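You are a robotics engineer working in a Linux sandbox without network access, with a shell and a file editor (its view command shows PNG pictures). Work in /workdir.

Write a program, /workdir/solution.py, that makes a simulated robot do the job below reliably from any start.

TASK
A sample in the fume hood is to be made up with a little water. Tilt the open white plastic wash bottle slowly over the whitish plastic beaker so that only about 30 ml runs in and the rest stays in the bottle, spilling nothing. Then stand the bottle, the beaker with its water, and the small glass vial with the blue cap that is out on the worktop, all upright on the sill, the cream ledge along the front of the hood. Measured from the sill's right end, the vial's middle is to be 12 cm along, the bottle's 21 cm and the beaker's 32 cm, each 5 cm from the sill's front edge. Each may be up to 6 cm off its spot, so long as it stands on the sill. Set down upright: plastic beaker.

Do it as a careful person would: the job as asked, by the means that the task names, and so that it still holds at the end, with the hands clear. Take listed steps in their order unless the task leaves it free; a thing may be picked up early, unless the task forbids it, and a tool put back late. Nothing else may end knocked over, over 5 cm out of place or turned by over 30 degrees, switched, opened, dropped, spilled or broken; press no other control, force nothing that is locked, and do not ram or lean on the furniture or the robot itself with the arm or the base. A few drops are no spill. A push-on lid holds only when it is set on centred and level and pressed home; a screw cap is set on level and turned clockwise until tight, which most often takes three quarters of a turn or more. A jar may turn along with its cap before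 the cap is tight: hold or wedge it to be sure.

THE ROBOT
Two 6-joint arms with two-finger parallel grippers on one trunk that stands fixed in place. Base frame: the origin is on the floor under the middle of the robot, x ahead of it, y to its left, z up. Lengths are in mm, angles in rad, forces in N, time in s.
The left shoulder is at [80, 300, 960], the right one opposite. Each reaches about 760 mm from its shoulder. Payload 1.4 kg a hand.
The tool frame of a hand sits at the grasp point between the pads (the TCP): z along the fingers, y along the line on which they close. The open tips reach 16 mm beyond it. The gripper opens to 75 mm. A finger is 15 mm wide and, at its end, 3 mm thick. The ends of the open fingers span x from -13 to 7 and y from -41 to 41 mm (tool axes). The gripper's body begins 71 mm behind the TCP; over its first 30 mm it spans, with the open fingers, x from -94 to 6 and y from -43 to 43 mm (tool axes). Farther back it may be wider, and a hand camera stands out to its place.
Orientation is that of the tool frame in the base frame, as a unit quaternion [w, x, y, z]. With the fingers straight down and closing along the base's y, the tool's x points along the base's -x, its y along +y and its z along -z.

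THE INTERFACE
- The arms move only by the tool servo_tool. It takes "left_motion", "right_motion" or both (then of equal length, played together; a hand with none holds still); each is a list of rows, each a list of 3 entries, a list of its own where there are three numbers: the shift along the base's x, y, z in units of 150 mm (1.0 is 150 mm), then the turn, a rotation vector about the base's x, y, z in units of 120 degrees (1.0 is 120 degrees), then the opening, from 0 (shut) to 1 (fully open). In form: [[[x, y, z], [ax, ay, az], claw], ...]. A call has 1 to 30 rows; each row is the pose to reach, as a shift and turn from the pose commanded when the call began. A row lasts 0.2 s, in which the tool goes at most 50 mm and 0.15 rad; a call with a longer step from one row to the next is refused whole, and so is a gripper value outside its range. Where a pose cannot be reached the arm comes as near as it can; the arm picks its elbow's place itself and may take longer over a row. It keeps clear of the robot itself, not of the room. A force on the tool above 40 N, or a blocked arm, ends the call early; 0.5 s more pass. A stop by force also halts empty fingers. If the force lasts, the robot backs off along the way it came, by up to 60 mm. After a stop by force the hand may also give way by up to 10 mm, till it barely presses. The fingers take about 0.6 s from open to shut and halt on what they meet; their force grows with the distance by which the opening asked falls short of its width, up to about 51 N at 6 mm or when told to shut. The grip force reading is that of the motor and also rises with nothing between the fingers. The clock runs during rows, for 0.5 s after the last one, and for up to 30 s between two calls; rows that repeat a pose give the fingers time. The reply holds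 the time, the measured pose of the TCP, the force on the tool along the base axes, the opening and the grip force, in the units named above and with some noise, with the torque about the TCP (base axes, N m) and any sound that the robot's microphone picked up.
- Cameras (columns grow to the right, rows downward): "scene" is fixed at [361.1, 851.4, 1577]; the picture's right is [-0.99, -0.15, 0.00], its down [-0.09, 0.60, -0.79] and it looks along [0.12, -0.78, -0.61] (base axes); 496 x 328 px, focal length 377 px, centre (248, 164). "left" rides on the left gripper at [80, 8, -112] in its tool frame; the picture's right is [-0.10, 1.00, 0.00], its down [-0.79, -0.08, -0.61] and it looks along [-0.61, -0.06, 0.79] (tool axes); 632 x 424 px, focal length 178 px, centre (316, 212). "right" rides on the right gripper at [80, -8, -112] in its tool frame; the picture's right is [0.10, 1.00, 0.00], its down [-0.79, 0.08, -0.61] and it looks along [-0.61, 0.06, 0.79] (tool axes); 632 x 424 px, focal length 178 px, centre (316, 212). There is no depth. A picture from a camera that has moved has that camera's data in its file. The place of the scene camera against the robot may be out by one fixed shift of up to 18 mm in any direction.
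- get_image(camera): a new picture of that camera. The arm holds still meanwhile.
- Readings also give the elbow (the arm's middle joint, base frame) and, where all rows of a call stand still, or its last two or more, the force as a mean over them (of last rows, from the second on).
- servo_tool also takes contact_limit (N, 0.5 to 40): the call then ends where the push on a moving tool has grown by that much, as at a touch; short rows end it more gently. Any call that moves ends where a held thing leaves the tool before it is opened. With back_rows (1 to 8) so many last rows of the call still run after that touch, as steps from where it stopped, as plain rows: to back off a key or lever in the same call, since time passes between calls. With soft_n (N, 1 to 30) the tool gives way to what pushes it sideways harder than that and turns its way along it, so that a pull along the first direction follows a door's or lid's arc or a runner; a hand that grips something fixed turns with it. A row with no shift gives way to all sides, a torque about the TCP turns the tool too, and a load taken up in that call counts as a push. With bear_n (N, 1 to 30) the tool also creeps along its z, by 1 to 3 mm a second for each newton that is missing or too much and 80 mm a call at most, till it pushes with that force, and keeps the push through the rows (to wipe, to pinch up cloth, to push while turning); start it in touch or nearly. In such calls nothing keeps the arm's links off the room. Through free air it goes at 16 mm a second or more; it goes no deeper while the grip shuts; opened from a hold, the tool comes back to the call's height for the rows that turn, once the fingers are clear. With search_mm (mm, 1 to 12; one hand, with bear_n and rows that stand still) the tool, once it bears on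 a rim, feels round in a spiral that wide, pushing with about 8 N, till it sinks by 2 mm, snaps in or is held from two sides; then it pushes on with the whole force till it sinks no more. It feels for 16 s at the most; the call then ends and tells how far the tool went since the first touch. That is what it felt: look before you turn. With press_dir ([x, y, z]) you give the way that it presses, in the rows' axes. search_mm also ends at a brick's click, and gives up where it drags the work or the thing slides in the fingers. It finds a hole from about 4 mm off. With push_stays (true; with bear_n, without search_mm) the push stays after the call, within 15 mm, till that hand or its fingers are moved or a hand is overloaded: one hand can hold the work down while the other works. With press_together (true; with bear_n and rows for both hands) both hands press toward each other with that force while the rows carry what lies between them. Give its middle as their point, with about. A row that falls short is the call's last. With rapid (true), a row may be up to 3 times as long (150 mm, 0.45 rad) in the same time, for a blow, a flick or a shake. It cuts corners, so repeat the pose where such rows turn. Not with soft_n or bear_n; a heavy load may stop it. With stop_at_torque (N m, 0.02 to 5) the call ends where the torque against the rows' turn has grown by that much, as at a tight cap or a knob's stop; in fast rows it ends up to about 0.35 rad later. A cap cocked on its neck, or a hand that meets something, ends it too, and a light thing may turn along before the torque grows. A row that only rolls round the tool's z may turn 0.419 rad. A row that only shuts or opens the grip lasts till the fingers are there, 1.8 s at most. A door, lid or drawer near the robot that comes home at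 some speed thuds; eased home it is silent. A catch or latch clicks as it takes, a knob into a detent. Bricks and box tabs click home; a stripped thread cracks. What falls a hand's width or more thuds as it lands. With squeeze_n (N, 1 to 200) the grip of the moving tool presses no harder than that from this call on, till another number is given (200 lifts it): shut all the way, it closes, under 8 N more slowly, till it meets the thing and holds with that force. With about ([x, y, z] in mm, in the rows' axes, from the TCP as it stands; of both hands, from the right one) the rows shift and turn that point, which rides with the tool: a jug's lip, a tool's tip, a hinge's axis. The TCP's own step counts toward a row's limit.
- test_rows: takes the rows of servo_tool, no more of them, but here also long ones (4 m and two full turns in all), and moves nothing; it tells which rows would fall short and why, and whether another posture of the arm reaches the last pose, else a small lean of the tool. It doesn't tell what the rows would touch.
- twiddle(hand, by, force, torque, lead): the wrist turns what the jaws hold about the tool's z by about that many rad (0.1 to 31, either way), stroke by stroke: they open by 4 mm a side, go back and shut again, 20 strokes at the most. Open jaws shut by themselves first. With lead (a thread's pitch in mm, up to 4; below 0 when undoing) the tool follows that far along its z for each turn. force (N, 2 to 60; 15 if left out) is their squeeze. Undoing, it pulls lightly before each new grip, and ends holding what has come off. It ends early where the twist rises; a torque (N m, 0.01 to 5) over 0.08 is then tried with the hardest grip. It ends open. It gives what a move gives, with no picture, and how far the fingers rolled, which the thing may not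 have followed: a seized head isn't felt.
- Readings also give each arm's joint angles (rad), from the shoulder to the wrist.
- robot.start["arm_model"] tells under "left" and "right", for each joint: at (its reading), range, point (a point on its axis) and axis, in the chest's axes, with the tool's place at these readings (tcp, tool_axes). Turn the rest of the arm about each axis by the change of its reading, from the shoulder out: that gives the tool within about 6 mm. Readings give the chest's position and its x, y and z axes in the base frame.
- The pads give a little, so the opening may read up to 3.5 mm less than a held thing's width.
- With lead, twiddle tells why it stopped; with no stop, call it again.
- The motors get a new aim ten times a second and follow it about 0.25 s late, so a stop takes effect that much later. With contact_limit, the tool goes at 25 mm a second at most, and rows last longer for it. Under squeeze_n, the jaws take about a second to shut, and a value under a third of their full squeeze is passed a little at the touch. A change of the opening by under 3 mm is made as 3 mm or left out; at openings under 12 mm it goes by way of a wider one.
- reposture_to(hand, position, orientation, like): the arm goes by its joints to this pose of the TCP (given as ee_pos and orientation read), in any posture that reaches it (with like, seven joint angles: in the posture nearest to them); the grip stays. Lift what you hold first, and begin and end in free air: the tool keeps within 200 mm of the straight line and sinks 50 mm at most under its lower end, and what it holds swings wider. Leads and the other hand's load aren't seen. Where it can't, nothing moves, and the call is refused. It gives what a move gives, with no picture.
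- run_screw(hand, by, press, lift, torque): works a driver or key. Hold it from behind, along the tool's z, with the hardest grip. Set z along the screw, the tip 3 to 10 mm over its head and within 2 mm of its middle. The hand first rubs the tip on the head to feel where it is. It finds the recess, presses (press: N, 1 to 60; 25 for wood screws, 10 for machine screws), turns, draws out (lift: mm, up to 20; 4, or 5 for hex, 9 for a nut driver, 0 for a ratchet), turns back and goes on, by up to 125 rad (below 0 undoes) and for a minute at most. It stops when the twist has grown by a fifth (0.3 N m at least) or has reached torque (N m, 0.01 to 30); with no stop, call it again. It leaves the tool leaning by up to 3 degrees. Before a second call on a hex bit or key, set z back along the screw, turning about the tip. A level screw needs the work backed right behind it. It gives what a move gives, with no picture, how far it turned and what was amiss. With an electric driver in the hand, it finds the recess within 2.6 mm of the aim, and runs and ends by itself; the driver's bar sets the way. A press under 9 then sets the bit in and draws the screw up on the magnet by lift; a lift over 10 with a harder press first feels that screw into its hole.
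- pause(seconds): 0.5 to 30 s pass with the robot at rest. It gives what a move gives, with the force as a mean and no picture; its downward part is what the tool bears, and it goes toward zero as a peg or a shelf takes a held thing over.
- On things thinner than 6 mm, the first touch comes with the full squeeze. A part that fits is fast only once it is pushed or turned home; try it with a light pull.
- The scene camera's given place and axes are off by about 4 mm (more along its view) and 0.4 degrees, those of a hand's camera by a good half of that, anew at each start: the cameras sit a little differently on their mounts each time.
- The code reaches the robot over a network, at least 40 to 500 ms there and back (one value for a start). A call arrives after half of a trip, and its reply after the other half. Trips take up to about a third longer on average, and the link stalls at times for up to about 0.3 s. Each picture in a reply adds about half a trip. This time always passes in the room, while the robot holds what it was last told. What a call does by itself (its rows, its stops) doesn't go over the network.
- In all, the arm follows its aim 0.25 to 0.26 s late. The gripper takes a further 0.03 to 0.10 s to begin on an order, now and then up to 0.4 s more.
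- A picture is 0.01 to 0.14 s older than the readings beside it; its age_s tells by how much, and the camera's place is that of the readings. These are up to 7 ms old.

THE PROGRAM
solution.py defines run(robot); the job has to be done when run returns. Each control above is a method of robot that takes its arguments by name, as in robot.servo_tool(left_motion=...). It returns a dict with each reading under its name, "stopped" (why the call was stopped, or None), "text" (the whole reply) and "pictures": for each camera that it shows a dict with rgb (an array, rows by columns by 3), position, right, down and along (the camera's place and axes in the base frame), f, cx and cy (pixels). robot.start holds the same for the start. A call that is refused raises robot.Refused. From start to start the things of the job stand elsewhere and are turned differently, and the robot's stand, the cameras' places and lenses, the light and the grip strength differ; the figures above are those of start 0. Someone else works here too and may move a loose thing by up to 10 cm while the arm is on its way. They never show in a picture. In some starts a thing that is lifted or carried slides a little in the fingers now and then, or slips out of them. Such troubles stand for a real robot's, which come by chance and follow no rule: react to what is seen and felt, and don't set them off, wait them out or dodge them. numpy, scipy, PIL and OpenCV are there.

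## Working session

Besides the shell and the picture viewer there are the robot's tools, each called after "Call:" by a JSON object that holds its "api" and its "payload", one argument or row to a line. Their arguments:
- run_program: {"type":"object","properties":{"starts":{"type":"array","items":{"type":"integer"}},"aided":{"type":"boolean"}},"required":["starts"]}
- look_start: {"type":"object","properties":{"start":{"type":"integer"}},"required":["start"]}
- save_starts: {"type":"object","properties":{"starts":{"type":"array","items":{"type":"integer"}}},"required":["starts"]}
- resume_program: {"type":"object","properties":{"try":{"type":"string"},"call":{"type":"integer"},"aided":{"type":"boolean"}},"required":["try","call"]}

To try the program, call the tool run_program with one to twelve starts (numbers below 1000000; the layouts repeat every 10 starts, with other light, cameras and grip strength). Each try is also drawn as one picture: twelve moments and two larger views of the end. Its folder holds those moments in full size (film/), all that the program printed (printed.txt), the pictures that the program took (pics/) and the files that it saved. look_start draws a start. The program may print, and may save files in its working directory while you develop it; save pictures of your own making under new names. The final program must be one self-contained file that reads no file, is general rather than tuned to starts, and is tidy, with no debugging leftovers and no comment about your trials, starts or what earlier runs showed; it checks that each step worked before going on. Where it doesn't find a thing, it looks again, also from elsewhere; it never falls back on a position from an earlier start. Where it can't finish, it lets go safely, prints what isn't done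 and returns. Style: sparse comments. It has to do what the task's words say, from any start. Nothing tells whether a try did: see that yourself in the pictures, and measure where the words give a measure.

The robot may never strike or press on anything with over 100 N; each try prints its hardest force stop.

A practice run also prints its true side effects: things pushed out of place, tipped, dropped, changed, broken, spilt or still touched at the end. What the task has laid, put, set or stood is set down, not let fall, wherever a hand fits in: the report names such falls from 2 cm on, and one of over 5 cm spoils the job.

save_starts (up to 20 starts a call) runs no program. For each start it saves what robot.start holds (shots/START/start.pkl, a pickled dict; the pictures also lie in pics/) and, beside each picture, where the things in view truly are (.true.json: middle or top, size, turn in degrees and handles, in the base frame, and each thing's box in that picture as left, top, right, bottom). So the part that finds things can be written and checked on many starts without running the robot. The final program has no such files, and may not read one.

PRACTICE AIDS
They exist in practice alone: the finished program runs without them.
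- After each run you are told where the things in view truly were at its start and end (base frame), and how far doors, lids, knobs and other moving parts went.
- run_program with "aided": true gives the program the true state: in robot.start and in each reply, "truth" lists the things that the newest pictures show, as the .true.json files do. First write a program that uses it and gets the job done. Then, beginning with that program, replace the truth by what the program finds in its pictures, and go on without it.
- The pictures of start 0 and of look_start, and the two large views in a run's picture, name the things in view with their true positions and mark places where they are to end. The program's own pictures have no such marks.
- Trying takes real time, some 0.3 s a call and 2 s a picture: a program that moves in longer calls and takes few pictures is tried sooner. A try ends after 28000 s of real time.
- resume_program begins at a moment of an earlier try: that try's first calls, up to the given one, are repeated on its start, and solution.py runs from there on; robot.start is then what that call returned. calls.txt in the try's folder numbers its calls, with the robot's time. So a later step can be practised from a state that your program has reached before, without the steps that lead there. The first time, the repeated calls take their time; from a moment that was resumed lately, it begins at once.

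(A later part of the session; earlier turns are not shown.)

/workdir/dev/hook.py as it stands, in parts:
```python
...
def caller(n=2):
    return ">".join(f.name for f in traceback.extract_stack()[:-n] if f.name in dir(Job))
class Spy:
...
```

Call:
{"api": "run_program", "payload": {
  "starts": [0,2,4,11],
  "aided": true
}}

```text
start 0: the program ran to its end; ended at 296 s after 159 calls; force stops 0; side effects: none; picture: runs/008_start0/film.png
truly, at the start (base frame, mm): wash bottle middle [648.0, -154.0, 960.0], turned -90.0 degrees; plastic beaker middle [637.0, 36.0, 946.0], turned -90.0 degrees; hood sill top [564.0, 150.0, 918.0], turned -90.0 degrees; sample vial middle [720.0, -140.0, 936.0], turned -90.0 degrees; pink sill note middle [548.0, 371.0, 917.0], turned -90.0 degrees; steel cannula middle [556.0, 425.0, 923.0], turned -83.0 degrees; mantle plug middle [489.0, -343.0, 944.0], turned -90.0 degrees; stirrer knob middle [631.0, 448.0, 919.0], turned to 120.0 degrees (shut 0.0, open 240.0); desiccator tube middle [602.0, -213.0, 848.0]; water feed hose middle [685.0, 186.0, 997.0]; nitrogen knob middle [465.0, -328.0, 1177.0], turned to 0.0 degrees (shut 0.0, open 180.0); blue retort stand middle [728.0, 215.0, 1166.0], turned -90.0 degrees; mantle cord middle [567.0, -18.0, 850.0]; heating mantle middle [745.0, 397.0, 976.0], turned -90.0 degrees; three-neck flask middle [745.0, 397.0, 1011.0], turned -90.0 degrees; packing slab middle [353.0, 682.0, 839.0], turned -90.0 degrees
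truly, at the end (base frame, mm): wash bottle middle [556.0, -71.0, 981.0], turned -85.0 degrees; plastic beaker middle [563.0, 23.0, 965.0], turned -103.0 degrees; hood sill top [564.0, 150.0, 918.0], turned -90.0 degrees; sample vial middle [720.0, -140.0, 936.0], turned -90.0 degrees; nitrogen knob middle [465.0, -328.0, 1177.0], turned to 0.0 degrees (shut 0.0, open 180.0); mantle socket switch middle [491.0, -310.0, 959.0], turned to -1.2 degrees (shut -8.0, open 8.0); pink sill note middle [548.0, 371.0, 917.0], turned -90.0 degrees; steel cannula middle [556.0, 425.0, 923.0], turned -83.0 degrees; blue cap middle [720.0, -140.0, 969.0], turned -90.0 degrees; mantle plug middle [489.0, -343.0, 944.0], turned -90.0 degrees; water feed hose middle [686.0, 186.0, 997.0]; desiccator tube middle [602.0, -213.0, 848.0]; mantle cord middle [567.0, -18.0, 850.0]; red marker middle [697.0, -45.0, 903.0], turned -92.0 degrees; blue retort stand middle [728.0, 215.0, 1166.0], turned -90.0 degrees; spout cap middle [781.0, -154.0, 910.0], turned 31.0 degrees
truly, parts that move: stirrer knob turns from 0 (shut) to 240 (open) degrees: 120 at the start, 120 to 120 on the way, 120 at the end; nitrogen knob turns from 0 (shut) to 180 (open) degrees: 0 at the start, 0 to 0 on the way, 0 at the end; mantle socket switch turns from -8 (shut) to 8 (open) degrees: -7.8 at the start, -10.6 to 10.2 on the way, -1.2 at the end; desiccator stopcock turns from 0 (shut) to 90 (open) degrees: 0 at the start, 0 to 0 on the way, 0 at the end; side clamp screw turns from 0 (shut) to 180 (open) degrees: 0 at the start, 0 to 0 on the way, 0 at the end; mantle plus key slides from 0 (shut) to 2 (open) mm: -0 at the start, -0 to -0 on the way, -0 at the end; mantle minus key slides from 0 (shut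) to 2 (open) mm: -0 at the start, -0 to -0 on the way, -0 at the end; mantle heat key slides from 0 (shut) to 2 (open) mm: -0 at the start, -0 to -0 on the way, -0 at the end
trouble: the beaker stands where the bottle can't be tilted over it
trouble: the beaker stands where the bottle can't be tilted over it
trouble: the beaker stands where the bottle can't be tilted over it
trouble: the beaker stands where the bottle can't be tilted over it
trouble: the beaker stands where the bottle can't be tilted over it
trouble: the beaker stands where the bottle can't be tilted over it
placed wash bottle [ 52.8 195.2  -0.3] 0.7279002298988069 0.8813442970704
placed beaker [ 59.9 296.    0.8] 1.7322617748666265 0.8021144284974273
trouble: the right hand has no clear way in
trouble: the vial wasn't found
trouble: the right hand has no clear way in
trouble: the vial wasn't found
trouble: the right hand has no clear way in

start 2: the program ran to its end; ended at 439 s after 189 calls; force stops 0; side effects: wash bottle was dropped, not set down; wash bottle was let fall 5 cm into its place; picture: runs/008_start2/film.png
truly, at the start (base frame, mm): wash bottle middle [548.0, -104.0, 960.0], turned -90.0 degrees; plastic beaker middle [537.0, 86.0, 946.0], turned -90.0 degrees; hood sill top [464.0, 200.0, 918.0], turned -90.0 degrees; sample vial middle [620.0, -90.0, 936.0], turned -90.0 degrees; pink sill note middle [448.0, 421.0, 917.0], turned -90.0 degrees; steel cannula middle [456.0, 475.0, 923.0], turned -83.0 degrees; mantle plug middle [389.0, -293.0, 944.0], turned -90.0 degrees; mantle socket switch middle [391.0, -260.0, 959.0], turned to 7.6 degrees (shut -8.0, open 8.0); nitrogen knob middle [365.0, -278.0, 1177.0], turned to 0.0 degrees (shut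 0.0, open 180.0); water feed hose middle [585.0, 236.0, 997.0]; stirrer knob middle [531.0, 498.0, 919.0], turned to 120.0 degrees (shut 0.0, open 240.0); blue retort stand middle [628.0, 265.0, 1166.0], turned -90.0 degrees; rubber septum middle [646.0, 412.0, 1066.0], turned -90.0 degrees; mantle cord middle [467.0, 32.0, 850.0]; large joint clip middle [637.0, 447.0, 1069.0], turned -90.0 degrees; foil collar middle [645.0, 447.0, 1045.0], turned -90.0 degrees
truly, at the end (base frame, mm): wash bottle middle [455.0, -14.0, 981.0], turned -91.0 degrees; plastic beaker middle [467.0, 74.0, 965.0], turned -111.0 degrees; hood sill top [464.0, 200.0, 918.0], turned -90.0 degrees; sample vial middle [460.0, -92.0, 958.0], turned -105.0 degrees; blue cap middle [460.0, -92.0, 991.0], turned -105.0 degrees; nitrogen knob middle [365.0, -278.0, 1177.0], turned to 0.0 degrees (shut 0.0, open 180.0); mantle socket switch middle [391.0, -260.0, 959.0], turned to -5.7 degrees (shut -8.0, open 8.0); pink sill note middle [448.0, 421.0, 917.0], turned -90.0 degrees; steel cannula middle [456.0, 475.0, 923.0], turned -83.0 degrees; water feed hose middle [585.0, 236.0, 997.0]; mantle plug middle [389.0, -293.0, 944.0], turned -90.0 degrees; desiccator tube middle [502.0, -163.0, 848.0]; mantle cord middle [467.0, 32.0, 850.0]; red marker middle [597.0, 5.0, 903.0], turned -92.0 degrees; spout cap middle [681.0, -104.0, 910.0], turned 31.0 degrees; white stirring rod middle [648.0, -9.0, 900.0], turned -93.0 degrees
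truly, parts that move: mantle socket switch turns from -8 (shut) to 8 (open) degrees: 7.6 at the start, -11.2 to 10.3 on the way, -5.7 at the end; nitrogen knob turns from 0 (shut) to 180 (open) degrees: 0 at the start, 0 to 0 on the way, 0 at the end; stirrer knob turns from 0 (shut) to 240 (open) degrees: 120 at the start, 120 to 120 on the way, 120 at the end; desiccator stopcock turns from 0 (shut) to 90 (open) degrees: 0 at the start, 0 to 0 on the way, 0 at the end; side clamp screw turns from 0 (shut) to 180 (open) degrees: 0 at the start, 0 to 0 on the way, 0 at the end; mantle plus key slides from 0 (shut) to 2 (open) mm: -0 at the start, -0 to -0 on the way, -0 at the end; mantle minus key slides from 0 (shut) to 2 (open) mm: -0 at the start, -0 to -0 on the way, -0 at the end; mantle heat key slides from 0 (shut) to 2 (open) mm: -0 at the start, -0 to -0 on the way, -0 at the end
trouble: the right arm stopped: stopped in row 8 (right hand): the held thing left the tool; the commanded pose is now the measured one
pour full 76.3 poured 23.9 reached 99.6 lag -0.2
trouble: a pose is out of the right arm's reach
placed wash bottle [ 53.6 198.4   0.9] 4.0551731785751315 0.8271559368988689
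placed beaker [ 62.9 291.8  -0.1] 1.1727596683773889 0.8133462611547824
trouble: the vial didn't come up
placed vial [ 59.1 117.6  -0.4] 0.5044282333130523 0.7776523756815958

start 4: the program ran to its end; ended at 302 s after 176 calls; force stops 0; side effects: blue vial is still touched; picture: runs/008_start4/film.png
truly, at the start (base frame, mm): wash bottle middle [598.0, -154.0, 960.0], turned -90.0 degrees; plastic beaker middle [587.0, 36.0, 946.0], turned -90.0 degrees; hood sill top [514.0, 150.0, 918.0], turned -90.0 degrees; sample vial middle [670.0, -140.0, 936.0], turned -90.0 degrees; pink sill note middle [498.0, 371.0, 917.0], turned -90.0 degrees; steel cannula middle [506.0, 425.0, 923.0], turned -83.0 degrees; mantle socket switch middle [441.0, -310.0, 959.0], turned to -3.0 degrees (shut -8.0, open 8.0); mantle plug middle [439.0, -343.0, 944.0], turned -90.0 degrees; mantle minus key middle [585.0, 352.0, 922.0], slid to -0.0 (shut 0.0, open 2.0); stirrer knob middle [581.0, 448.0, 919.0], turned to 120.0 degrees (shut 0.0, open 240.0); desiccator tube middle [552.0, -213.0, 848.0]; water feed hose middle [635.0, 186.0, 997.0]; blue retort stand middle [678.0, 215.0, 1166.0], turned -90.0 degrees; mantle cord middle [517.0, -18.0, 850.0]; heating mantle middle [695.0, 397.0, 976.0], turned -90.0 degrees; nitrogen knob middle [415.0, -328.0, 1177.0], turned to 0.0 degrees (shut 0.0, open 180.0)
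truly, at the end (base frame, mm): wash bottle middle [505.0, -58.0, 981.0], turned -86.0 degrees; plastic beaker middle [521.0, 26.0, 965.0], turned -121.0 degrees; hood sill top [514.0, 150.0, 918.0], turned -90.0 degrees; sample vial middle [669.0, -138.0, 939.0], turned -91.0 degrees; blue cap middle [669.0, -137.0, 972.0], turned -91.0 degrees; spout cap middle [731.0, -154.0, 910.0], turned 31.0 degrees; white stirring rod middle [698.0, -59.0, 900.0], turned -93.0 degrees; red marker middle [647.0, -45.0, 903.0], turned -92.0 degrees; desiccator tube middle [552.0, -213.0, 848.0]; red cooling bath middle [712.0, 43.0, 947.0], turned -90.0 degrees; desiccator stopcock middle [837.0, -206.0, 1021.0], turned to 0.0 degrees (shut 0.0, open 90.0); water pump middle [709.0, 61.0, 946.0], turned -90.0 degrees; mantle cord middle [517.0, -18.0, 850.0]; pink sill note middle [498.0, 371.0, 917.0], turned -90.0 degrees; steel cannula middle [506.0, 425.0, 923.0], turned -83.0 degrees; water feed hose middle [638.0, 185.0, 997.0]
truly, parts that move: mantle socket switch turns from -8 (shut) to 8 (open) degrees: -3 at the start, -15 to 12.4 on the way, 3.7 at the end; mantle minus key slides from 0 (shut) to 2 (open) mm: -0 at the start, -0 to -0 on the way, -0 at the end; stirrer knob turns from 0 (shut) to 240 (open) degrees: 120 at the start, 120 to 120 on the way, 120 at the end; nitrogen knob turns from 0 (shut) to 180 (open) degrees: 0 at the start, 0 to 0 on the way, 0 at the end; mantle plus key slides from 0 (shut) to 2 (open) mm: -0 at the start, -0 to -0 on the way, -0 at the end; mantle heat key slides from 0 (shut) to 2 (open) mm: -0 at the start, -0 to -0 on the way, -0 at the end; side clamp screw turns from 0 (shut) to 180 (open) degrees: 0 at the start,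 0 to 0 on the way, 0 at the end; side clamp slides from -143 (shut) to 352 (open) mm: -0 at the start, -0 to -0 on the way, -0 at the end
trouble: the beaker stands where the bottle can't be tilted over it
trouble: the beaker stands where the bottle can't be tilted over it
trouble: the beaker stands where the bottle can't be tilted over it
trouble: the beaker stands where the bottle can't be tilted over it
trouble: the beaker stands where the bottle can't be tilted over it
trouble: the beaker stands where the bottle can't be tilted over it
placed wash bottle [ 50.7 205.4  -0.4] 0.42841569564268944 0.8675546797357278
trouble: the beaker isn't seen in the hand
trouble: the beaker isn't seen in the hand
placed beaker [ 64.2 283.7   1.4] 0.8080768062932359 0.7934084606092845
trouble: a pose is out of the right arm's reach
trouble: the right hand has no clear way in
trouble: the right hand has no clear way in
trouble: the right hand has no clear way in
trouble: the right hand has no clear way in

start 11: the program ran to its end; ended at 297 s after 160 calls; force stops 0; side effects: none; picture: runs/008_start11/film.png
truly, at the start (base frame, mm): wash bottle middle [652.0, -135.0, 960.0], turned 86.0 degrees; plastic beaker middle [637.0, 36.0, 946.0], turned -90.0 degrees; hood sill top [564.0, 150.0, 918.0], turned -90.0 degrees; sample vial middle [720.0, -140.0, 936.0], turned -90.0 degrees; pink sill note middle [548.0, 371.0, 917.0], turned -90.0 degrees; steel cannula middle [556.0, 425.0, 923.0], turned -83.0 degrees; mantle plug middle [489.0, -343.0, 944.0], turned -90.0 degrees; stirrer knob middle [631.0, 448.0, 919.0], turned to 120.0 degrees (shut 0.0, open 240.0); desiccator tube middle [602.0, -213.0, 848.0]; water feed hose middle [685.0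, 186.0, 997.0]; nitrogen knob middle [465.0, -328.0, 1177.0], turned to 0.0 degrees (shut 0.0, open 180.0); blue retort stand middle [728.0, 215.0, 1166.0], turned -90.0 degrees; mantle cord middle [567.0, -18.0, 850.0]; heating mantle middle [745.0, 397.0, 976.0], turned -90.0 degrees; three-neck flask middle [745.0, 397.0, 1011.0], turned -90.0 degrees; packing slab middle [353.0, 682.0, 839.0], turned -90.0 degrees
truly, at the end (base frame, mm): wash bottle middle [555.0, -56.0, 981.0], turned 89.0 degrees; plastic beaker middle [570.0, 29.0, 965.0], turned -127.0 degrees; hood sill top [564.0, 150.0, 918.0], turned -90.0 degrees; sample vial middle [720.0, -140.0, 936.0], turned -90.0 degrees; nitrogen knob middle [465.0, -328.0, 1177.0], turned to 0.0 degrees (shut 0.0, open 180.0); mantle socket switch middle [491.0, -310.0, 959.0], turned to -4.9 degrees (shut -8.0, open 8.0); pink sill note middle [548.0, 371.0, 917.0], turned -90.0 degrees; steel cannula middle [556.0, 425.0, 923.0], turned -83.0 degrees; blue cap middle [720.0, -140.0, 969.0], turned -90.0 degrees; mantle plug middle [489.0, -343.0, 944.0], turned -90.0 degrees; water feed hose middle [687.0, 186.0, 997.0]; desiccator tube middle [602.0, -213.0, 848.0]; mantle cord middle [567.0, -18.0, 850.0]; red marker middle [697.0, -45.0, 903.0], turned -92.0 degrees; blue retort stand middle [728.0, 215.0, 1166.0], turned -90.0 degrees; spout cap middle [781.0, -154.0, 910.0], turned 31.0 degrees
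truly, parts that move: stirrer knob turns from 0 (shut) to 240 (open) degrees: 120 at the start, 120 to 120 on the way, 120 at the end; nitrogen knob turns from 0 (shut) to 180 (open) degrees: 0 at the start, 0 to 0 on the way, 0 at the end; hood light switch turns from -8 (shut) to 8 (open) degrees: 8 at the start, 8 to 8 on the way, 8 at the end; hood fan switch turns from -8 (shut) to 8 (open) degrees: 8 at the start, 8 to 8 on the way, 8 at the end; mantle socket switch turns from -8 (shut) to 8 (open) degrees: -6.8 at the start, -9.3 to 9.8 on the way, -4.9 at the end; desiccator stopcock turns from 0 (shut) to 90 (open) degrees: 0 at the start, 0 to 0 on the way, 0 at the end; mantle plus key slides from 0 (shut) to 2 (open) mm: -0 at the start, -0 to -0 on the way, -0 at the end; mantle minus key slides from 0 (shut) to 2 (open) mm: -0 at the start, -0 to -0 on the way, -0 at the end
trouble: the beaker stands where the bottle can't be tilted over it
trouble: the beaker stands where the bottle can't be tilted over it
trouble: the beaker stands where the bottle can't be tilted over it
trouble: the beaker stands where the bottle can't be tilted over it
trouble: the beaker stands where the bottle can't be tilted over it
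trouble: the beaker stands where the bottle can't be tilted over it
placed wash bottle [ 51.7 208.8   0.5] 2.4115445999244236 0.8244700885541542
placed beaker [ 62.7 289.5   1. ] 0.7081700784722893 0.7978599086172546
trouble: the right hand has no clear way in
trouble: the vial wasn't found
trouble: the right hand has no clear way in
trouble: the vial wasn't found
trouble: the right hand has no clear way in
```

```bash
cd /workdir
grep -v "^\[.*\] look" runs/008_start2/trace.txt | cut -c1-215 | sed -n '4,75p'
```

```text
[6 16s] move right do>attempt>dose>pick>find>survey>park>travel 11 to [ -5. 130. 172.] miss [-0.4 -1.   1.3] [0.2 0.2 0.3] bias [-1 -1  2 -2  1 -3] w 75.0
[7 16s]     all wash bottle [149.  109.  -25.5] tilt 0.4 score 0.74 tool [-44.1 -59.1 198. ] pitch 51.8 roll 0.1 | mid [149. 109.  38.] true [143. 106.  42.] 0
[7 16s]     all beaker [135.1 294.5 -20.1] tilt 6.9 score 0.88 tool [-58.3 132.  220.9] pitch 52.4 roll 7.0 | mid [134. 300.  26.] true [132. 296.  28.] 7
[7 16s]     all vial [ 46.2 425.1   0.2] tilt 0.2 score 0.22 tool [-15.9 271.7 179.9] pitch 52.1 roll 0.2 | mid [ 46. 425.  40.] true [215. 120.  18.] 0
[8 22s] move right do>attempt>dose>pick>travel 9 to [ 62.9 100.   95.6] miss [-0.1 -1.2  1.2] [-0.2 -0.1 -0.3] bias [-1  0  3 -4 -3 -2] w 75.0
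[9 22s]     near wash bottle [147.5 101.3 -22. ] tilt 1.4 score 0.71 tool [-2.4 -0.8 99.5] pitch 27.7 roll -0.8 | mid [149. 101.  41.] true [143. 106.  42.] 0
[10 26s] move right do>attempt>dose>pick 5 to [93.6 95.4 82.9] miss [-0.2 -0.5 -0.2] [ 0.  -0.   0.2] bias [ 1  1  1 -2  0 -1] w 75.0
[11 26s]     near wash bottle [145.  104.4 -21.4] tilt 1.7 score 0.73 tool [ 0.   0.8 63.7] pitch 28.9 roll 0.4 | mid [147. 105.  42.] true [143. 106.  42.] 0
[12 29s] move right do>attempt>dose>pick 5 to [108.7 100.7  73.5] miss [ 0.6 -0.6  0.5] [-0.1 -0.1 -0.1] bias [ 1  1  2 -3 -1  1] w 75.0
[13 29s]     near wash bottle [143.5 104.7 -20.7] tilt 2.5 score 0.72 tool [ 0.7  0.1 44.5] pitch 28.2 roll -0.1 | mid [146. 105.  43.] true [143. 106.  42.] 0
[14 29s]     near wash bottle [143.2 105.4 -20.3] tilt 2.9 score 0.71 tool [ 0.4  0.1 44.6] pitch 27.9 roll -0.1 | mid [146. 106.  43.] true [143. 106.  42.] 0
[15 29s]     near wash bottle [143.1 105.2 -20.1] tilt 2.9 score 0.72 tool [ 0.3  0.1 44.5] pitch 27.8 roll -0.1 | mid [146. 105.  43.] true [143. 106.  42.] 0
[16 35s] move right do>attempt>dose>pick 15 to [145.1 105.4  52.8] miss [-0.6  0.8  0.7] [ 0.1 -0.2  0. ] bias [ 1  1  2 -3 -1  1] w 75.0
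[17 35s]     near wash bottle [141.6 104.9 -21. ] tilt 1.2 score 0.75 tool [ 3.  -0.8  0.2] pitch 30.4 roll 0.0 | mid [143. 105.  42.] true [143. 106.  42.] 0
[18 38s] grip right 71.5 28.3
[19 40s] move right do>attempt>dose>pick 5 to [145.8 106.8  56.5] miss [-0.  -0.8 -1.4] [-0.3  0.5 -0. ] bias [ 1  1  2 -3 -1  1] w 71.5
[20 43s] move right do>attempt>dose>pick 8 to [145.8 106.8  96.5] miss [ 0.8 -0.4 -5.1] [-0.3  0.7 -0. ] bias [ 1 -6  5 -6 -1  1] w 71.5
[21 43s]     hand wash bottle [141.  104.5  16.1] tilt 1.7 score 0.70 tool [ 4.  -1.2 -1.2] pitch 30.8 roll 0.0 | mid [143. 105.  80.] true [144. 105.  79.] 1
[21 43s] spot wash bottle [ 50. 199.   0.]
[22 48s] move right do>attempt>dose>volume>travel 14 to [ 45.4 199.1 104.8] miss [-1.7 -0.9 -0.9] [0.2 0.3 0. ] bias [ 1 -3  0 -7  1 -2] w 71.5
[24 50s]     hand wash bottle [ 50.3 197.4  27.1] tilt 6.9 score 0.68 tool [ 5.1 -1.1 -1.1] pitch 32.2 roll -0.0 | mid [ 43. 196.  90.] true [ 44. 194.  90.] 6
[25 53s] move right do>attempt>dose>volume>travel 3 to [ 51.5 200.4  97.8] miss [-0.2 -0.4  2. ] [ 0.1 -0.2 -0.1] bias [ 1 -1  1 -8  0 -3] w 71.5
[27 56s]     hand wash bottle [ 50.6 199.3  23.8] tilt 1.9 score 0.71 tool [ 5.3 -1.1 -0.9] pitch 32.5 roll 0.0 | mid [ 49. 199.  87.] true [ 48. 199.  89.] 1
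[28 59s] move right do>attempt>dose>volume>travel 3 to [ 58.5 202.2  93.6] miss [-0.4  0.8  1.2] [ 0.2 -0.2 -0. ] bias [ 0  1  1 -8 -1 -4] w 71.5
[30 61s]     hand wash bottle [ 49.4 199.7  20. ] tilt 3.9 score 0.78 tool [ 5.  -1.2 -1. ] pitch 32.4 roll -0.1 | mid [ 54. 201.  83.] true [ 54. 201.  85.] 5
[30 61s] level 22.377376815352967 [22.7 22.4 21.9]
[31 65s] move left do>attempt>dose>tip>find>survey>park>travel 8 to [-60. 490. 150.] miss [ 0.3  0.3 -1.5] [0.1 0.6 0.1] bias [-1 -2  1 -2 -4 -1] w 75.0
[32 65s]     all beaker [139.1 292.7 -21.3] tilt 9.4 score 0.78 tool [-139.1  -54.5  264.5] pitch 57.4 roll 6.3 | mid [137. 300.  24.] true [132. 296.  28.] 7
[32 65s]     all vial [218.8 139.4 -20.8] tilt 0.1 score 0.24 tool [-250.8 -149.5  372.9] pitch 50.6 roll -0.0 | mid [219. 139.  19.] true [215. 120.  18.] 0
[32 65s] plan 119.99999999999999 27 [138.2 301.9 146.5] (np.float64(84.43451041844334), np.float64(99.52861516488095)) 1.0s
[33 73s]   >> stopped in row 8 (right hand): the held thing left the tool; the commanded pose is now the measured one
[36 78s] move right do>attempt>release 3 to [ 60.9 205.  173.5] miss [-2.2 -1.4 -4.6] [-0.8  0.9  0. ] bias [ 0  1  1 -8 -1 -4] w 0.0
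[37 80s] grip right 74.6 0.1
[38 84s] move right do>attempt>release 14 to [ 27.1 195.3 192. ] miss [ -2.   -0.2 -12.9] [-1.4  1.5  0.3] bias [ 0  1  1 -8 -1 -4] w 74.6
[39 87s] move right do>attempt>release 8 to [-20.  182.8 227. ] miss [ -1.4  -0.7 -10.4] [-1.5  1.7  0.1] bias [  0  -7   0 -16   1  -4] w 74.6
[40 89s] move right do>attempt>dose>pick>find>survey>park>travel 5 to [ -5. 130. 172.] miss [-0.9 -0.8 -4.4] [-0.5  0.3  0.1] bias [  0  -6  -8 -12   0  -2] w 74.6
[41 89s]     all wash bottle [ 54.3 196.4  -1.5] tilt 1.0 score 0.74 tool [  1.2  54.3 122.6] pitch 51.1 roll -0.1 | mid [ 55. 197.  62.] true [ 57. 198.  63.] 0
[41 89s]     all beaker [135.4 292.3 -21.2] tilt 7.0 score 0.69 tool [-55.4 138.2 209.2] pitch 52.3 roll 6.6 | mid [134. 298.  24.] true [132. 296.  28.] 7
[41 89s]     all vial [203.  119.9 -22.6] tilt 0.3 score 0.48 tool [-69.5 -51.4 240.5] pitch 52.4 roll -0.3 | mid [203. 120.  17.] true [215. 120.  18.] 0
[42 96s] move right do>attempt>dose>pick>travel 9 to [-31.8 175.4 114.4] miss [-1.4 -0.5 -2.9] [-0.1  0.7 -0.3] bias [ -1  -9  -6 -20  -1 -10] w 74.6
[43 96s]     near wash bottle [ 55.9 200.2   1.6] tilt 0.8 score 0.75 tool [-7.   3.1 99.6] pitch 26.0 roll -0.5 | mid [ 57. 200.  65.] true [ 57. 198.  63.] 0
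[44 99s] move right do>attempt>dose>pick 5 to [  0.1 185.8 101.8] miss [-0.3 -0.2 -0. ] [-0.4  0.5 -0.1] bias [ -1 -11   1 -28  -1 -11] w 74.6
[45 99s]     near wash bottle [ 57.8 199.4   0.3] tilt 0.3 score 0.80 tool [-1.  -1.7 65.9] pitch 26.2 roll -0.3 | mid [ 58. 199.  64.] true [ 57. 198.  63.] 0
[46 102s] move right do>attempt>dose>pick 5 to [ 18.6 189.2  91.5] miss [-1.2 -1.  -1.6] [-0.2  0.4 -0.3] bias [ -2 -11   1 -34  -4 -15] w 74.6
[47 102s]     near wash bottle [ 58.2 199.3   0.7] tilt 0.6 score 0.73 tool [-2.8  0.7 45.8] pitch 25.1 roll -0.1 | mid [ 59. 199.  64.] true [ 57. 198.  63.] 0
[48 102s]     near wash bottle [ 58.1 199.1   0.1] tilt 0.2 score 0.72 tool [-1.9  0.6 45.3] pitch 25.5 roll -0.1 | mid [ 58. 199.  64.] true [ 57. 198.  63.] 0
[49 102s]     near wash bottle [ 58.7 199.3   0.3] tilt 0.3 score 0.73 tool [-2.5  0.7 45.7] pitch 25.4 roll -0.1 | mid [ 59. 199.  64.] true [ 57. 198.  63.] 0
[50 109s] move right do>attempt>dose>pick 16 to [ 57.3 198.7  73.2] miss [ 0.5 -0.5  1.2] [ 0.1 -0.1  0. ] bias [ -2 -11   1 -34  -4 -15] w 74.6
[51 109s]     near wash bottle [ 58.6 198.9  -0.4] tilt 0.4 score 0.79 tool [1.7 0.3 2. ] pitch 25.5 roll 0.2 | mid [ 58. 199.  63.] true [ 57. 198.  63.] 0
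[52 112s] grip right 70.8 30.5
[53 114s] move right do>attempt>dose>pick 5 to [ 57.5 199.1  77.2] miss [-0.2 -0.9 -1.7] [-0.4  0.2 -0.1] bias [ -2 -11   1 -34  -4 -15] w 70.8
[54 116s] move right do>attempt>dose>pick 4 to [ 57.5 199.1  96.6] miss [ 0.1 -0.3 -0.7] [-0.2 -0.   0. ] bias [ -2 -11   0 -33  -5 -15] w 70.8
[55 116s]     hand wash bottle [ 58.9 198.2  19.7] tilt 0.1 score 0.75 tool [ 2.2 -0.9  2.3] pitch 25.4 roll 0.0 | mid [ 59. 198.  83.] true [ 57. 197.  84.] 0
[55 116s] spot wash bottle [ 50. 195.   0.]
[56 119s] move right do>attempt>dose>volume>travel 3 to [ 41.4 193.8 104.5] miss [-0.6 -1.1 -1.3] [-0.3  0.3  0.1] bias [ -1 -11  -1 -37  -3 -14] w 70.8
[58 121s]     hand wash bottle [ 48.9 193.2  28.6] tilt 5.2 score 0.65 tool [ 2.1 -1.1  2.1] pitch 25.2 roll 0.1 | mid [ 43. 192.  92.] true [ 43. 190.  92.] 5
[59 124s] move right do>attempt>dose>volume>travel 3 to [ 49.  195.9  96.8] miss [0.1 0.7 1.8] [ 0.2 -0.3  0.1] bias [ -2  -9  -1 -35  -2 -13] w 70.8
[61 126s]     hand wash bottle [ 50.8 196.3  24. ] tilt 0.4 score 0.74 tool [ 2.2 -1.   2. ] pitch 25.4 roll 0.1 | mid [ 50. 196.  87.] true [ 49. 195.  89.] 0
[62 129s] move right do>attempt>dose>volume>travel 3 to [ 56.2 197.6  92.5] miss [0.  0.2 1.5] [ 0.  -0.6  0.3] bias [ -2  -6  -6 -27  -2  -8] w 70.8
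[64 132s]     hand wash bottle [ 50.5 194.8  19.7] tilt 5.2 score 0.75 tool [ 2.2 -1.2  2.4] pitch 25.3 roll 0.1 | mid [ 56. 196.  83.] true [ 55. 196.  85.] 6
[64 132s] level 22.38649265851746 [22.7 22.4 21.9]
[65 134s] move left do>attempt>dose>tip>find>survey>park>travel 3 to [-60. 490. 150.] miss [ 0.1  1.  -1.8] [-0.2  0.   0.4] bias [ 2 -1 -5  3 -4 -3] w 75.0
[66 134s]     all beaker [137.6 294.9 -21.2] tilt 8.8 score 0.78 tool [-130.2  -57.3  256.1] pitch 56.3 roll 6.1 | mid [136. 302.  24.] true [132. 296.  28.] 7
[66 134s]     all vial [ 50. 120.   0.] tilt 0.0 score 0.00 tool [-153.1 -258.5  265.4] pitch 50.0 roll -0.1 | mid [ 50. 120.  40.] true [215. 120.  18.] 0
[66 134s] plan 119.99999999999999 35 [137.2 303.4 134.7] (np.float64(84.42838707252862), np.float64(99.52162372680964)) 0.2s
[67 140s] move right do>attempt>dose>tip>travel 7 to [ 55.5 197.6 163. ] miss [ 0.5  0.2 -2. ] [0.3 0.4 0.2] bias [ -2  -7  -7 -27  -2  -8] w 70.8
[68 144s] move right do>attempt>dose>tip>travel 14 to [190.5 208.6 163. ] miss [-0.9 -1.9  4.6] [-0.8 -0.9 -0.2] bias [ -4  -1  -9 -27 -10   0] w 70.8
[69 144s]     near beaker [131.6 292.4 -18.2] tilt 7.1 score 0.88 tool [116.4 110.   51.1] pitch 22.5 roll 5.7 | mid [131. 298.  27.] true [132. 296.  28.] 7
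[69 144s] plan 119.99999999999999 35 [133.  298.5 138.1] (np.float64(84.42838707252862), np.float64(99.52162372680964)) 0.2s
[70 147s] move right do>attempt>dose>tip>travel 3 to [186.3 203.6 163. ] miss [ 1.  -1.  -5.9] [-0.6  0.4 -0. ] bias [ -3  -5 -12 -27 -12   4] w 70.8
[72 158s] move right do>attempt>dose>tip 49 to [157.4 252.8 136.5] miss [-0.1  0.2 -0.7] [ 1.4 -1.7 -1. ] bias [ -5   3 -20 -19 -20  -4] w 70.8
[73 158s]     hand wash bottle [195.7 186.1 131.2] tilt 84.2 score 0.70 tool [ 2.1 -1.4  1.5] pitch 25.3 roll 0.2 | mid [165. 241. 138.] true [169. 239. 137.] 84
```

```bash
cd /workdir; sed -i 's/return ">".join(f.name for f in traceback.extract_stack()\[:-n\] if f.name in dir(Job))/return ">".join([f.name for f in traceback.extract_stack()[:-n] if f.name in dir(Job) and f.name not in ("do", "attempt", "travel", "stand", "dose", "find")][-2:])/' dev/hook.py
cat > dev/tr.sh <<'E'
# usage: tr.sh run from to [pattern-to-drop]
awk -v a=$2 -v b=$3 '{n=substr($1,2)+0; if(n>=a&&n<=b)print}' /workdir/runs/$1/trace.txt | grep -v "${4:-\] look}" | sed 's/do>attempt>//; s/dose>//; s/stand>//; s/>travel//; s/find>survey>//; s/np.float64//g; s/  */ /g; s/\[ /[/g; s/wash bottle/bottle/' | cut -c1-200
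E
sh dev/tr.sh 008_start2 74 125;  sh dev/tr.sh 008_start2 148 172
```

```text
[74 164s] move right tip 15 to [158.3 252.5 138.9] miss [0.6 2.2 -2.9] [1.2 -2. -0.3] bias [-8 11 -28 -11 -28 -2] w 70.8
[75 164s] near beaker [136.6 295.5 -20.8] tilt 9.0 score 0.64 tool [-129.6 -56.8 255.1] pitch 56.4 roll 6.2 | mid [135. 303. 25.] true [132. 296. 28.] 7
[77 174s] move right tip 39 to [158. 253. 146.] miss [2.6 1.4 -11.5] [0.7 -1.5 -0.1] bias [-8 19 -36 -3 -32 4] w 70.8
[81 195s] move right tip 68 to [187. 204.2 162.6] miss [2.3 0.9 -5.7] [-0.2 0.6 0.8] bias [-5 11 -28 -8 -24 8] w 70.7
[81 195s] spot bottle [50. 195. 0.]
[82 199s] move right volume 15 to [42. 194.4 156.9] miss [1.5 4.6 -2.3] [0.5 1.2 0.7] bias [-3 3 -20 -16 -16 0] w 70.7
[83 202s] move right volume 6 to [42. 194.4 104.1] miss [-0.1 3.7 0.9] [0.6 0.4 0.4] bias [-4 1 -13 -21 -10 -6] w 70.7
[85 204s] hand bottle [49.9 200.6 30.6] tilt 5.5 score 0.66 tool [1.8 -1.1 2.1] pitch 25.1 roll 0.2 | mid [44. 198. 94.] true [46. 198. 93.] 6
[86 207s] move right volume 3 to [48.9 195.8 96.6] miss [1.8 1.5 1.7] [0.1 -0.2 0.1] bias [-3 -3 -8 -21 -9 -5] w 70.7
[88 209s] hand bottle [52.8 197.4 23.3] tilt 0.6 score 0.74 tool [2.1 -1. 2.2] pitch 25.4 roll 0.1 | mid [52. 197. 87.] true [52. 197. 87.] 0
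[89 212s] move right volume 3 to [55.9 197.3 92.6] miss [0.9 0.9 -0.3] [0.1 0.2 0.3] bias [-2 -5 -4 -22 -4 -4] w 70.7
[91 214s] hand bottle [50.9 197.3 18. ] tilt 5.6 score 0.76 tool [2. -0.8 2.3] pitch 25.4 roll 0.1 | mid [57. 198. 81.] true [57. 198. 82.] 6
[91 214s] level 16.33413979801919 [16.7 52.4 8.7]
[92 214s] all beaker [136.2 296. -20.6] tilt 8.8 score 0.79 tool [-129.3 -56.3 254.6] pitch 56.2 roll 6.1 | mid [135. 303. 25.] true [132. 296. 28.] 7
[92 214s] all vial [50. 120. 0.] tilt 0.0 score 0.00 tool [-153.3 -257.7 265.7] pitch 49.9 roll -0.1 | mid [50. 120. 40.] true [215. 120. 18.] 0
[92 214s] plan 119.99999999999999 35 [135.9 304.5 135.3] ((88.62248287922937), (100.87268393244611)) 0.2s
[93 220s] move right tip 8 to [56.8 199.1 162.8] miss [1. 0.2 -3.5] [-0. 0.3 -0.3] bias [-2 -8 -6 -20 -4 -4] w 70.7
[94 225s] move right tip 14 to [189.5 209.3 162.8] miss [-2.7 -2. 6.7] [-0.3 -0.7 -0. ] bias [-3 0 -11 -22 -8 1] w 70.7
[95 225s] near beaker [131.3 291.1 -17.6] tilt 7.1 score 0.86 tool [116.8 107.7 52.5] pitch 22.8 roll 6.2 | mid [131. 297. 28.] true [132. 296. 28.] 7
[95 225s] plan 125.00000000000001 40 [133.1 297.4 135.7] ((88.62248287922937), (100.87268393244611)) 0.1s
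[96 227s] move right tip 3 to [194.8 207.2 162.8] miss [-0.6 -1.3 3.4] [-0.6 -0.6 -0.2] bias [-4 4 -11 -24 -14 8] w 70.7
[98 240s] move right tip 51 to [161.9 253.8 136.1] miss [0.9 1.1 -3.7] [1.2 -2.2 -0.8] bias [-7 12 -19 -16 -22 5] w 70.7
[99 240s] hand bottle [210.7 193.3 126.2] tilt 87.2 score 0.71 tool [2.5 -1.5 2.2] pitch 27.7 roll 0.1 | mid [173. 245. 129.] true [176. 243. 133.] 87
[100 245s] move right tip 15 to [161.4 254.3 140.2] miss [0.9 0.5 -1. ] [1.4 -2.2 -0.3] bias [-8 20 -27 -8 -30 8] w 70.7
[101 245s] near beaker [137.4 295.6 -21.3] tilt 9.0 score 0.69 tool [-130.1 -56.1 255.9] pitch 56.2 roll 6.4 | mid [136. 303. 24.] true [132. 296. 28.] 7
[102 252s] move right tip 26 to [161. 254.8 144.8] miss [3. 1.6 -10.2] [1.1 -1.4 0. ] bias [-7 28 -35 0 -31 13] w 70.7
[105 260s] spot bottle [50. 195. 0.]
[107 269s] move right volume 35 to [41.6 194.5 134.5] miss [3.3 6.8 -8.1] [0.6 2.1 0.8] bias [-3 20 -27 -8 -23 5] w 70.7
[108 271s] move right volume 3 to [41.6 194.5 104.8] miss [1.2 5.3 1. ] [0.6 1.1 0.6] bias [-2 12 -19 -16 -15 -3] w 70.7
[110 273s] hand bottle [52.1 201.5 32.8] tilt 5.8 score 0.73 tool [2.5 -1. 2.8] pitch 28.5 roll 0.2 | mid [46. 199. 96.] true [47. 199. 97.] 6
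[111 276s] move right volume 3 to [47.6 195.5 97.5] miss [2. 3.6 -2.4] [0. 0.9 0.2] bias [-2 4 -11 -24 -10 -8] w 70.7
[113 278s] hand bottle [51.3 198.9 19.7] tilt 0.3 score 0.75 tool [2.7 -0.8 2.7] pitch 28.8 roll 0.1 | mid [51. 199. 83.] true [50. 200. 85.] 0
[114 281s] move right volume 3 to [54.9 197. 93.5] miss [1.9 2.5 -0.6] [0.1 0.1 0.4] bias [-2 -3 -4 -24 -6 -6] w 70.7
[116 284s] hand bottle [51.5 198.2 17.7] tilt 4.8 score 0.80 tool [2.4 -1. 2.9] pitch 28.8 roll 0.0 | mid [57. 199. 81.] true [56. 200. 83.] 5
[116 284s] level 13.545807932407726 [44.8 13.5 6.5]
[116 284s] spot bottle [50. 195. 0.]
[117 287s] move right place 3 to [48.4 195.6 97.5] miss [0.3 1.5 -2.4] [-0.1 0.6 -0.2] bias [-3 -9 3 -31 -7 -10] w 70.7
[118 287s] hand bottle [50.2 195.7 20. ] tilt 0.5 score 0.77 tool [2.6 -0.8 2.9] pitch 28.8 roll -0.0 | mid [51. 196. 83.] true [51. 196. 84.] 1
[119 290s] move right place 5 to [48.5 195.5 83.7] miss [-0.4 0.6 0.9] [0.2 -0.2 0.3] bias [-3 -9 1 -27 -4 -8] w 70.7
[120 290s] hand bottle [49.9 195.3 9.2] tilt 0.2 score 0.78 tool [2.4 -1. 2.6] pitch 28.8 roll 0.1 | mid [50. 195. 73.] true [50. 196. 73.] 0
[121 294s] move right place 12 to [48.6 195.7 72.4] miss [-0.2 0.3 2.1] [0.3 -0.4 -0.1] bias [-3 -9 1 -27 -4 -8] w 70.7
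[122 294s] hand bottle [50.8 195.7 -0.2] tilt 0.5 score 0.81 tool [2.5 -1. 3.1] pitch 28.8 roll 0.1 | mid [50. 195. 63.] true [50. 196. 63.] 0
[123 297s] move right place>release 3 to [48.5 195.9 75.4] miss [0. 0.2 -0.4] [0.1 -0.1 -0.1] bias [-3 -9 1 -27 -4 -8] w 70.7
[124 298s] grip right 75.0 0.1
[125 302s] move right place>release 14 to [15. 187.4 93.1] miss [-0.5 0.5 -3.9] [-0.6 0.3 -0. ] bias [-3 -9 1 -27 -4 -8] w 75.0
[148 350s] move left place 13 to [57.8 295.4 57.6] miss [1.3 -0.6 2.6] [-0.2 -0.8 -0.2] bias [0 -1 -3 -7 -11 -8] w 62.2
[149 350s] hand beaker [61.1 292.6 0.5] tilt 0.8 score 0.72 tool [1. -0.2 2.9] pitch 37.8 roll 0.2 | mid [61. 293. 46.] true [62. 285. 47.] 0
[150 352s] move left place>release 3 to [59.3 294.3 61. ] miss [0.2 -0.3 -0.3] [-0.3 0.2 0.1] bias [0 -1 -3 -7 -11 -8] w 62.2
[151 354s] grip left 75.0 0.1
[152 358s] move left place>release 14 to [35.1 314.8 84.6] miss [0.2 -0.3 0.1] [-0.1 -0.3 -0. ] bias [0 -1 -3 -7 -11 -8] w 75.0
[153 361s] move left place>release 8 to [-1.6 345.7 120.5] miss [0.2 -0.4 -0.7] [-0. -0.1 0. ] bias [-1 0 -6 -3 -12 -9] w 75.0
[154 361s] near beaker [62.9 291.8 -0.1] tilt 1.2 score 0.81 tool [1.5 0.5 102.9] pitch 37.6 roll 0.5 | mid [62. 293. 46.] true [62. 284. 47.] 0
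[155 365s] move left place>park 10 to [-60. 490. 150.] miss [1.4 0.5 0.6] [-0.1 -0.3 0. ] bias [1 0 -6 1 -10 -8] w 75.0
[156 365s] all bottle [57.4 196.8 -3.2] tilt 1.4 score 0.78 tool [4.8 54.6 124.8] pitch 53.1 roll 0.3 | mid [56. 197. 60.] true [50. 196. 63.] 0
[156 365s] all beaker [61.7 280.7 -1.4] tilt 0.2 score 0.75 tool [-6.3 135.2 148.7] pitch 51.9 roll -0.1 | mid [62. 281. 45.] true [62. 284. 47.] 0
[156 365s] all vial [215.6 118.2 -23.3] tilt 0.1 score 0.51 tool [-74.9 -56.2 249.4] pitch 51.8 roll -0.3 | mid [216. 118. 17.] true [215. 120. 18.] 0
[157 372s] move right pick 11 to [143.6 99.9 137.6] miss [1.5 0.2 2.9] [-0.6 -0.5 -0.1] bias [-3 -10 -3 -21 -7 -1] w 50.0
[158 374s] >> the right forearm leant on something, up to 6 N
[158 374s] move right pick 4 to [143.6 99.9 87.6] miss [-0. 2.4 -0.3] [-0.1 -0.1 0.4] bias [-5 -11 -2 -19 -6 1] w 50.0
[159 374s] near vial [220.9 117.4 -23.6] tilt 0.7 score 0.66 tool [-3.7 -5.5 102.8] pitch 42.1 roll 0.8 | mid [221. 118. 16.] true [215. 120. 18.] 0
[160 377s] >> the right forearm leant on something, up to 22 N
[160 377s] move right pick 6 to [173.6 106.6 63.8] miss [-1.5 10.3 10.4] [0.1 -1.4 0.8] bias [-13 -6 5 -19 -13 1] w 50.0
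[161 377s] near vial [219.7 117.6 -24.1] tilt 0.4 score 0.68 tool [11.2 -12.2 70.3] pitch 40.5 roll -0.1 | mid [220. 118. 16.] true [215. 120. 18.] 0
[162 381s] >> the right forearm leant on something, up to 8 N
[162 381s] move right pick 7 to [186.9 110. 50. ] miss [-3. 7.5 3.2] [0.1 -0.2 1. ] bias [-21 -3 6 -20 -11 3] w 50.0
[163 381s] near vial [219.1 116.9 -23.9] tilt 0.6 score 0.69 tool [2.1 -8.7 47. ] pitch 42.1 roll -0.1 | mid [219. 117. 16.] true [215. 120. 18.] 0
[164 384s] >> the right forearm leant on something, up to 9 N
[164 384s] move right pick 5 to [186. 109.2 49.9] miss [-1.9 7.2 -1.1] [0.2 0. 0.9] bias [-28 -4 6 -18 -11 4] w 50.0
[165 384s] near vial [219.3 116.2 -23.5] tilt 1.0 score 0.70 tool [-1. -9. 43.8] pitch 42.2 roll 0.4 | mid [219. 116. 17.] true [215. 120. 18.] 0
[166 387s] >> the right forearm leant on something, up to 12 N
[166 387s] move right pick 4 to [185.7 108.6 50.2] miss [-1.1 6.6 -2. ] [0. 0. 0.7] bias [-35 -8 8 -16 -10 4] w 50.0
[167 387s] near vial [218.8 115.7 -23.8] tilt 0.9 score 0.73 tool [-1.1 -7.8 43.1] pitch 42.1 roll 0.0 | mid [218. 116. 16.] true [215. 120. 18.] 0
[168 392s] >> the right forearm leant on something, up to 22 N
[168 392s] move right pick 15 to [216.8 115.7 21.6] miss [-2.1 13.8 18.9] [0.9 -1.9 1.5] bias [-35 -8 8 -16 -10 4] w 50.0
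[169 392s] near vial [214.5 114.3 -24.4] tilt 1.1 score 0.69 tool [18.7 -13.8 9.5] pitch 40.3 roll 0.3 | mid [214. 115. 16.] true [215. 121. 19.] 1
[170 396s] >> the right forearm leant on something, up to 12 N
[170 396s] grip right 23.3 16.6
[171 398s] >> the right forearm leant on something, up to 12 N
[171 398s] move right pick 5 to [214.8 128.7 43.2] miss [1.6 0.3 -2.8] [-0. 0.4 0. ] bias [-35 -8 8 -16 -10 4] w 23.3
[172 401s] >> the right forearm leant on something, up to 17 N
[172 401s] move right pick 9 to [214.8 128.7 86.6] miss [-2.7 -3.4 -24.1] [-1.1 2.9 -0.2] bias [-35 -16 0 -22 -10 4] w 23.4
```

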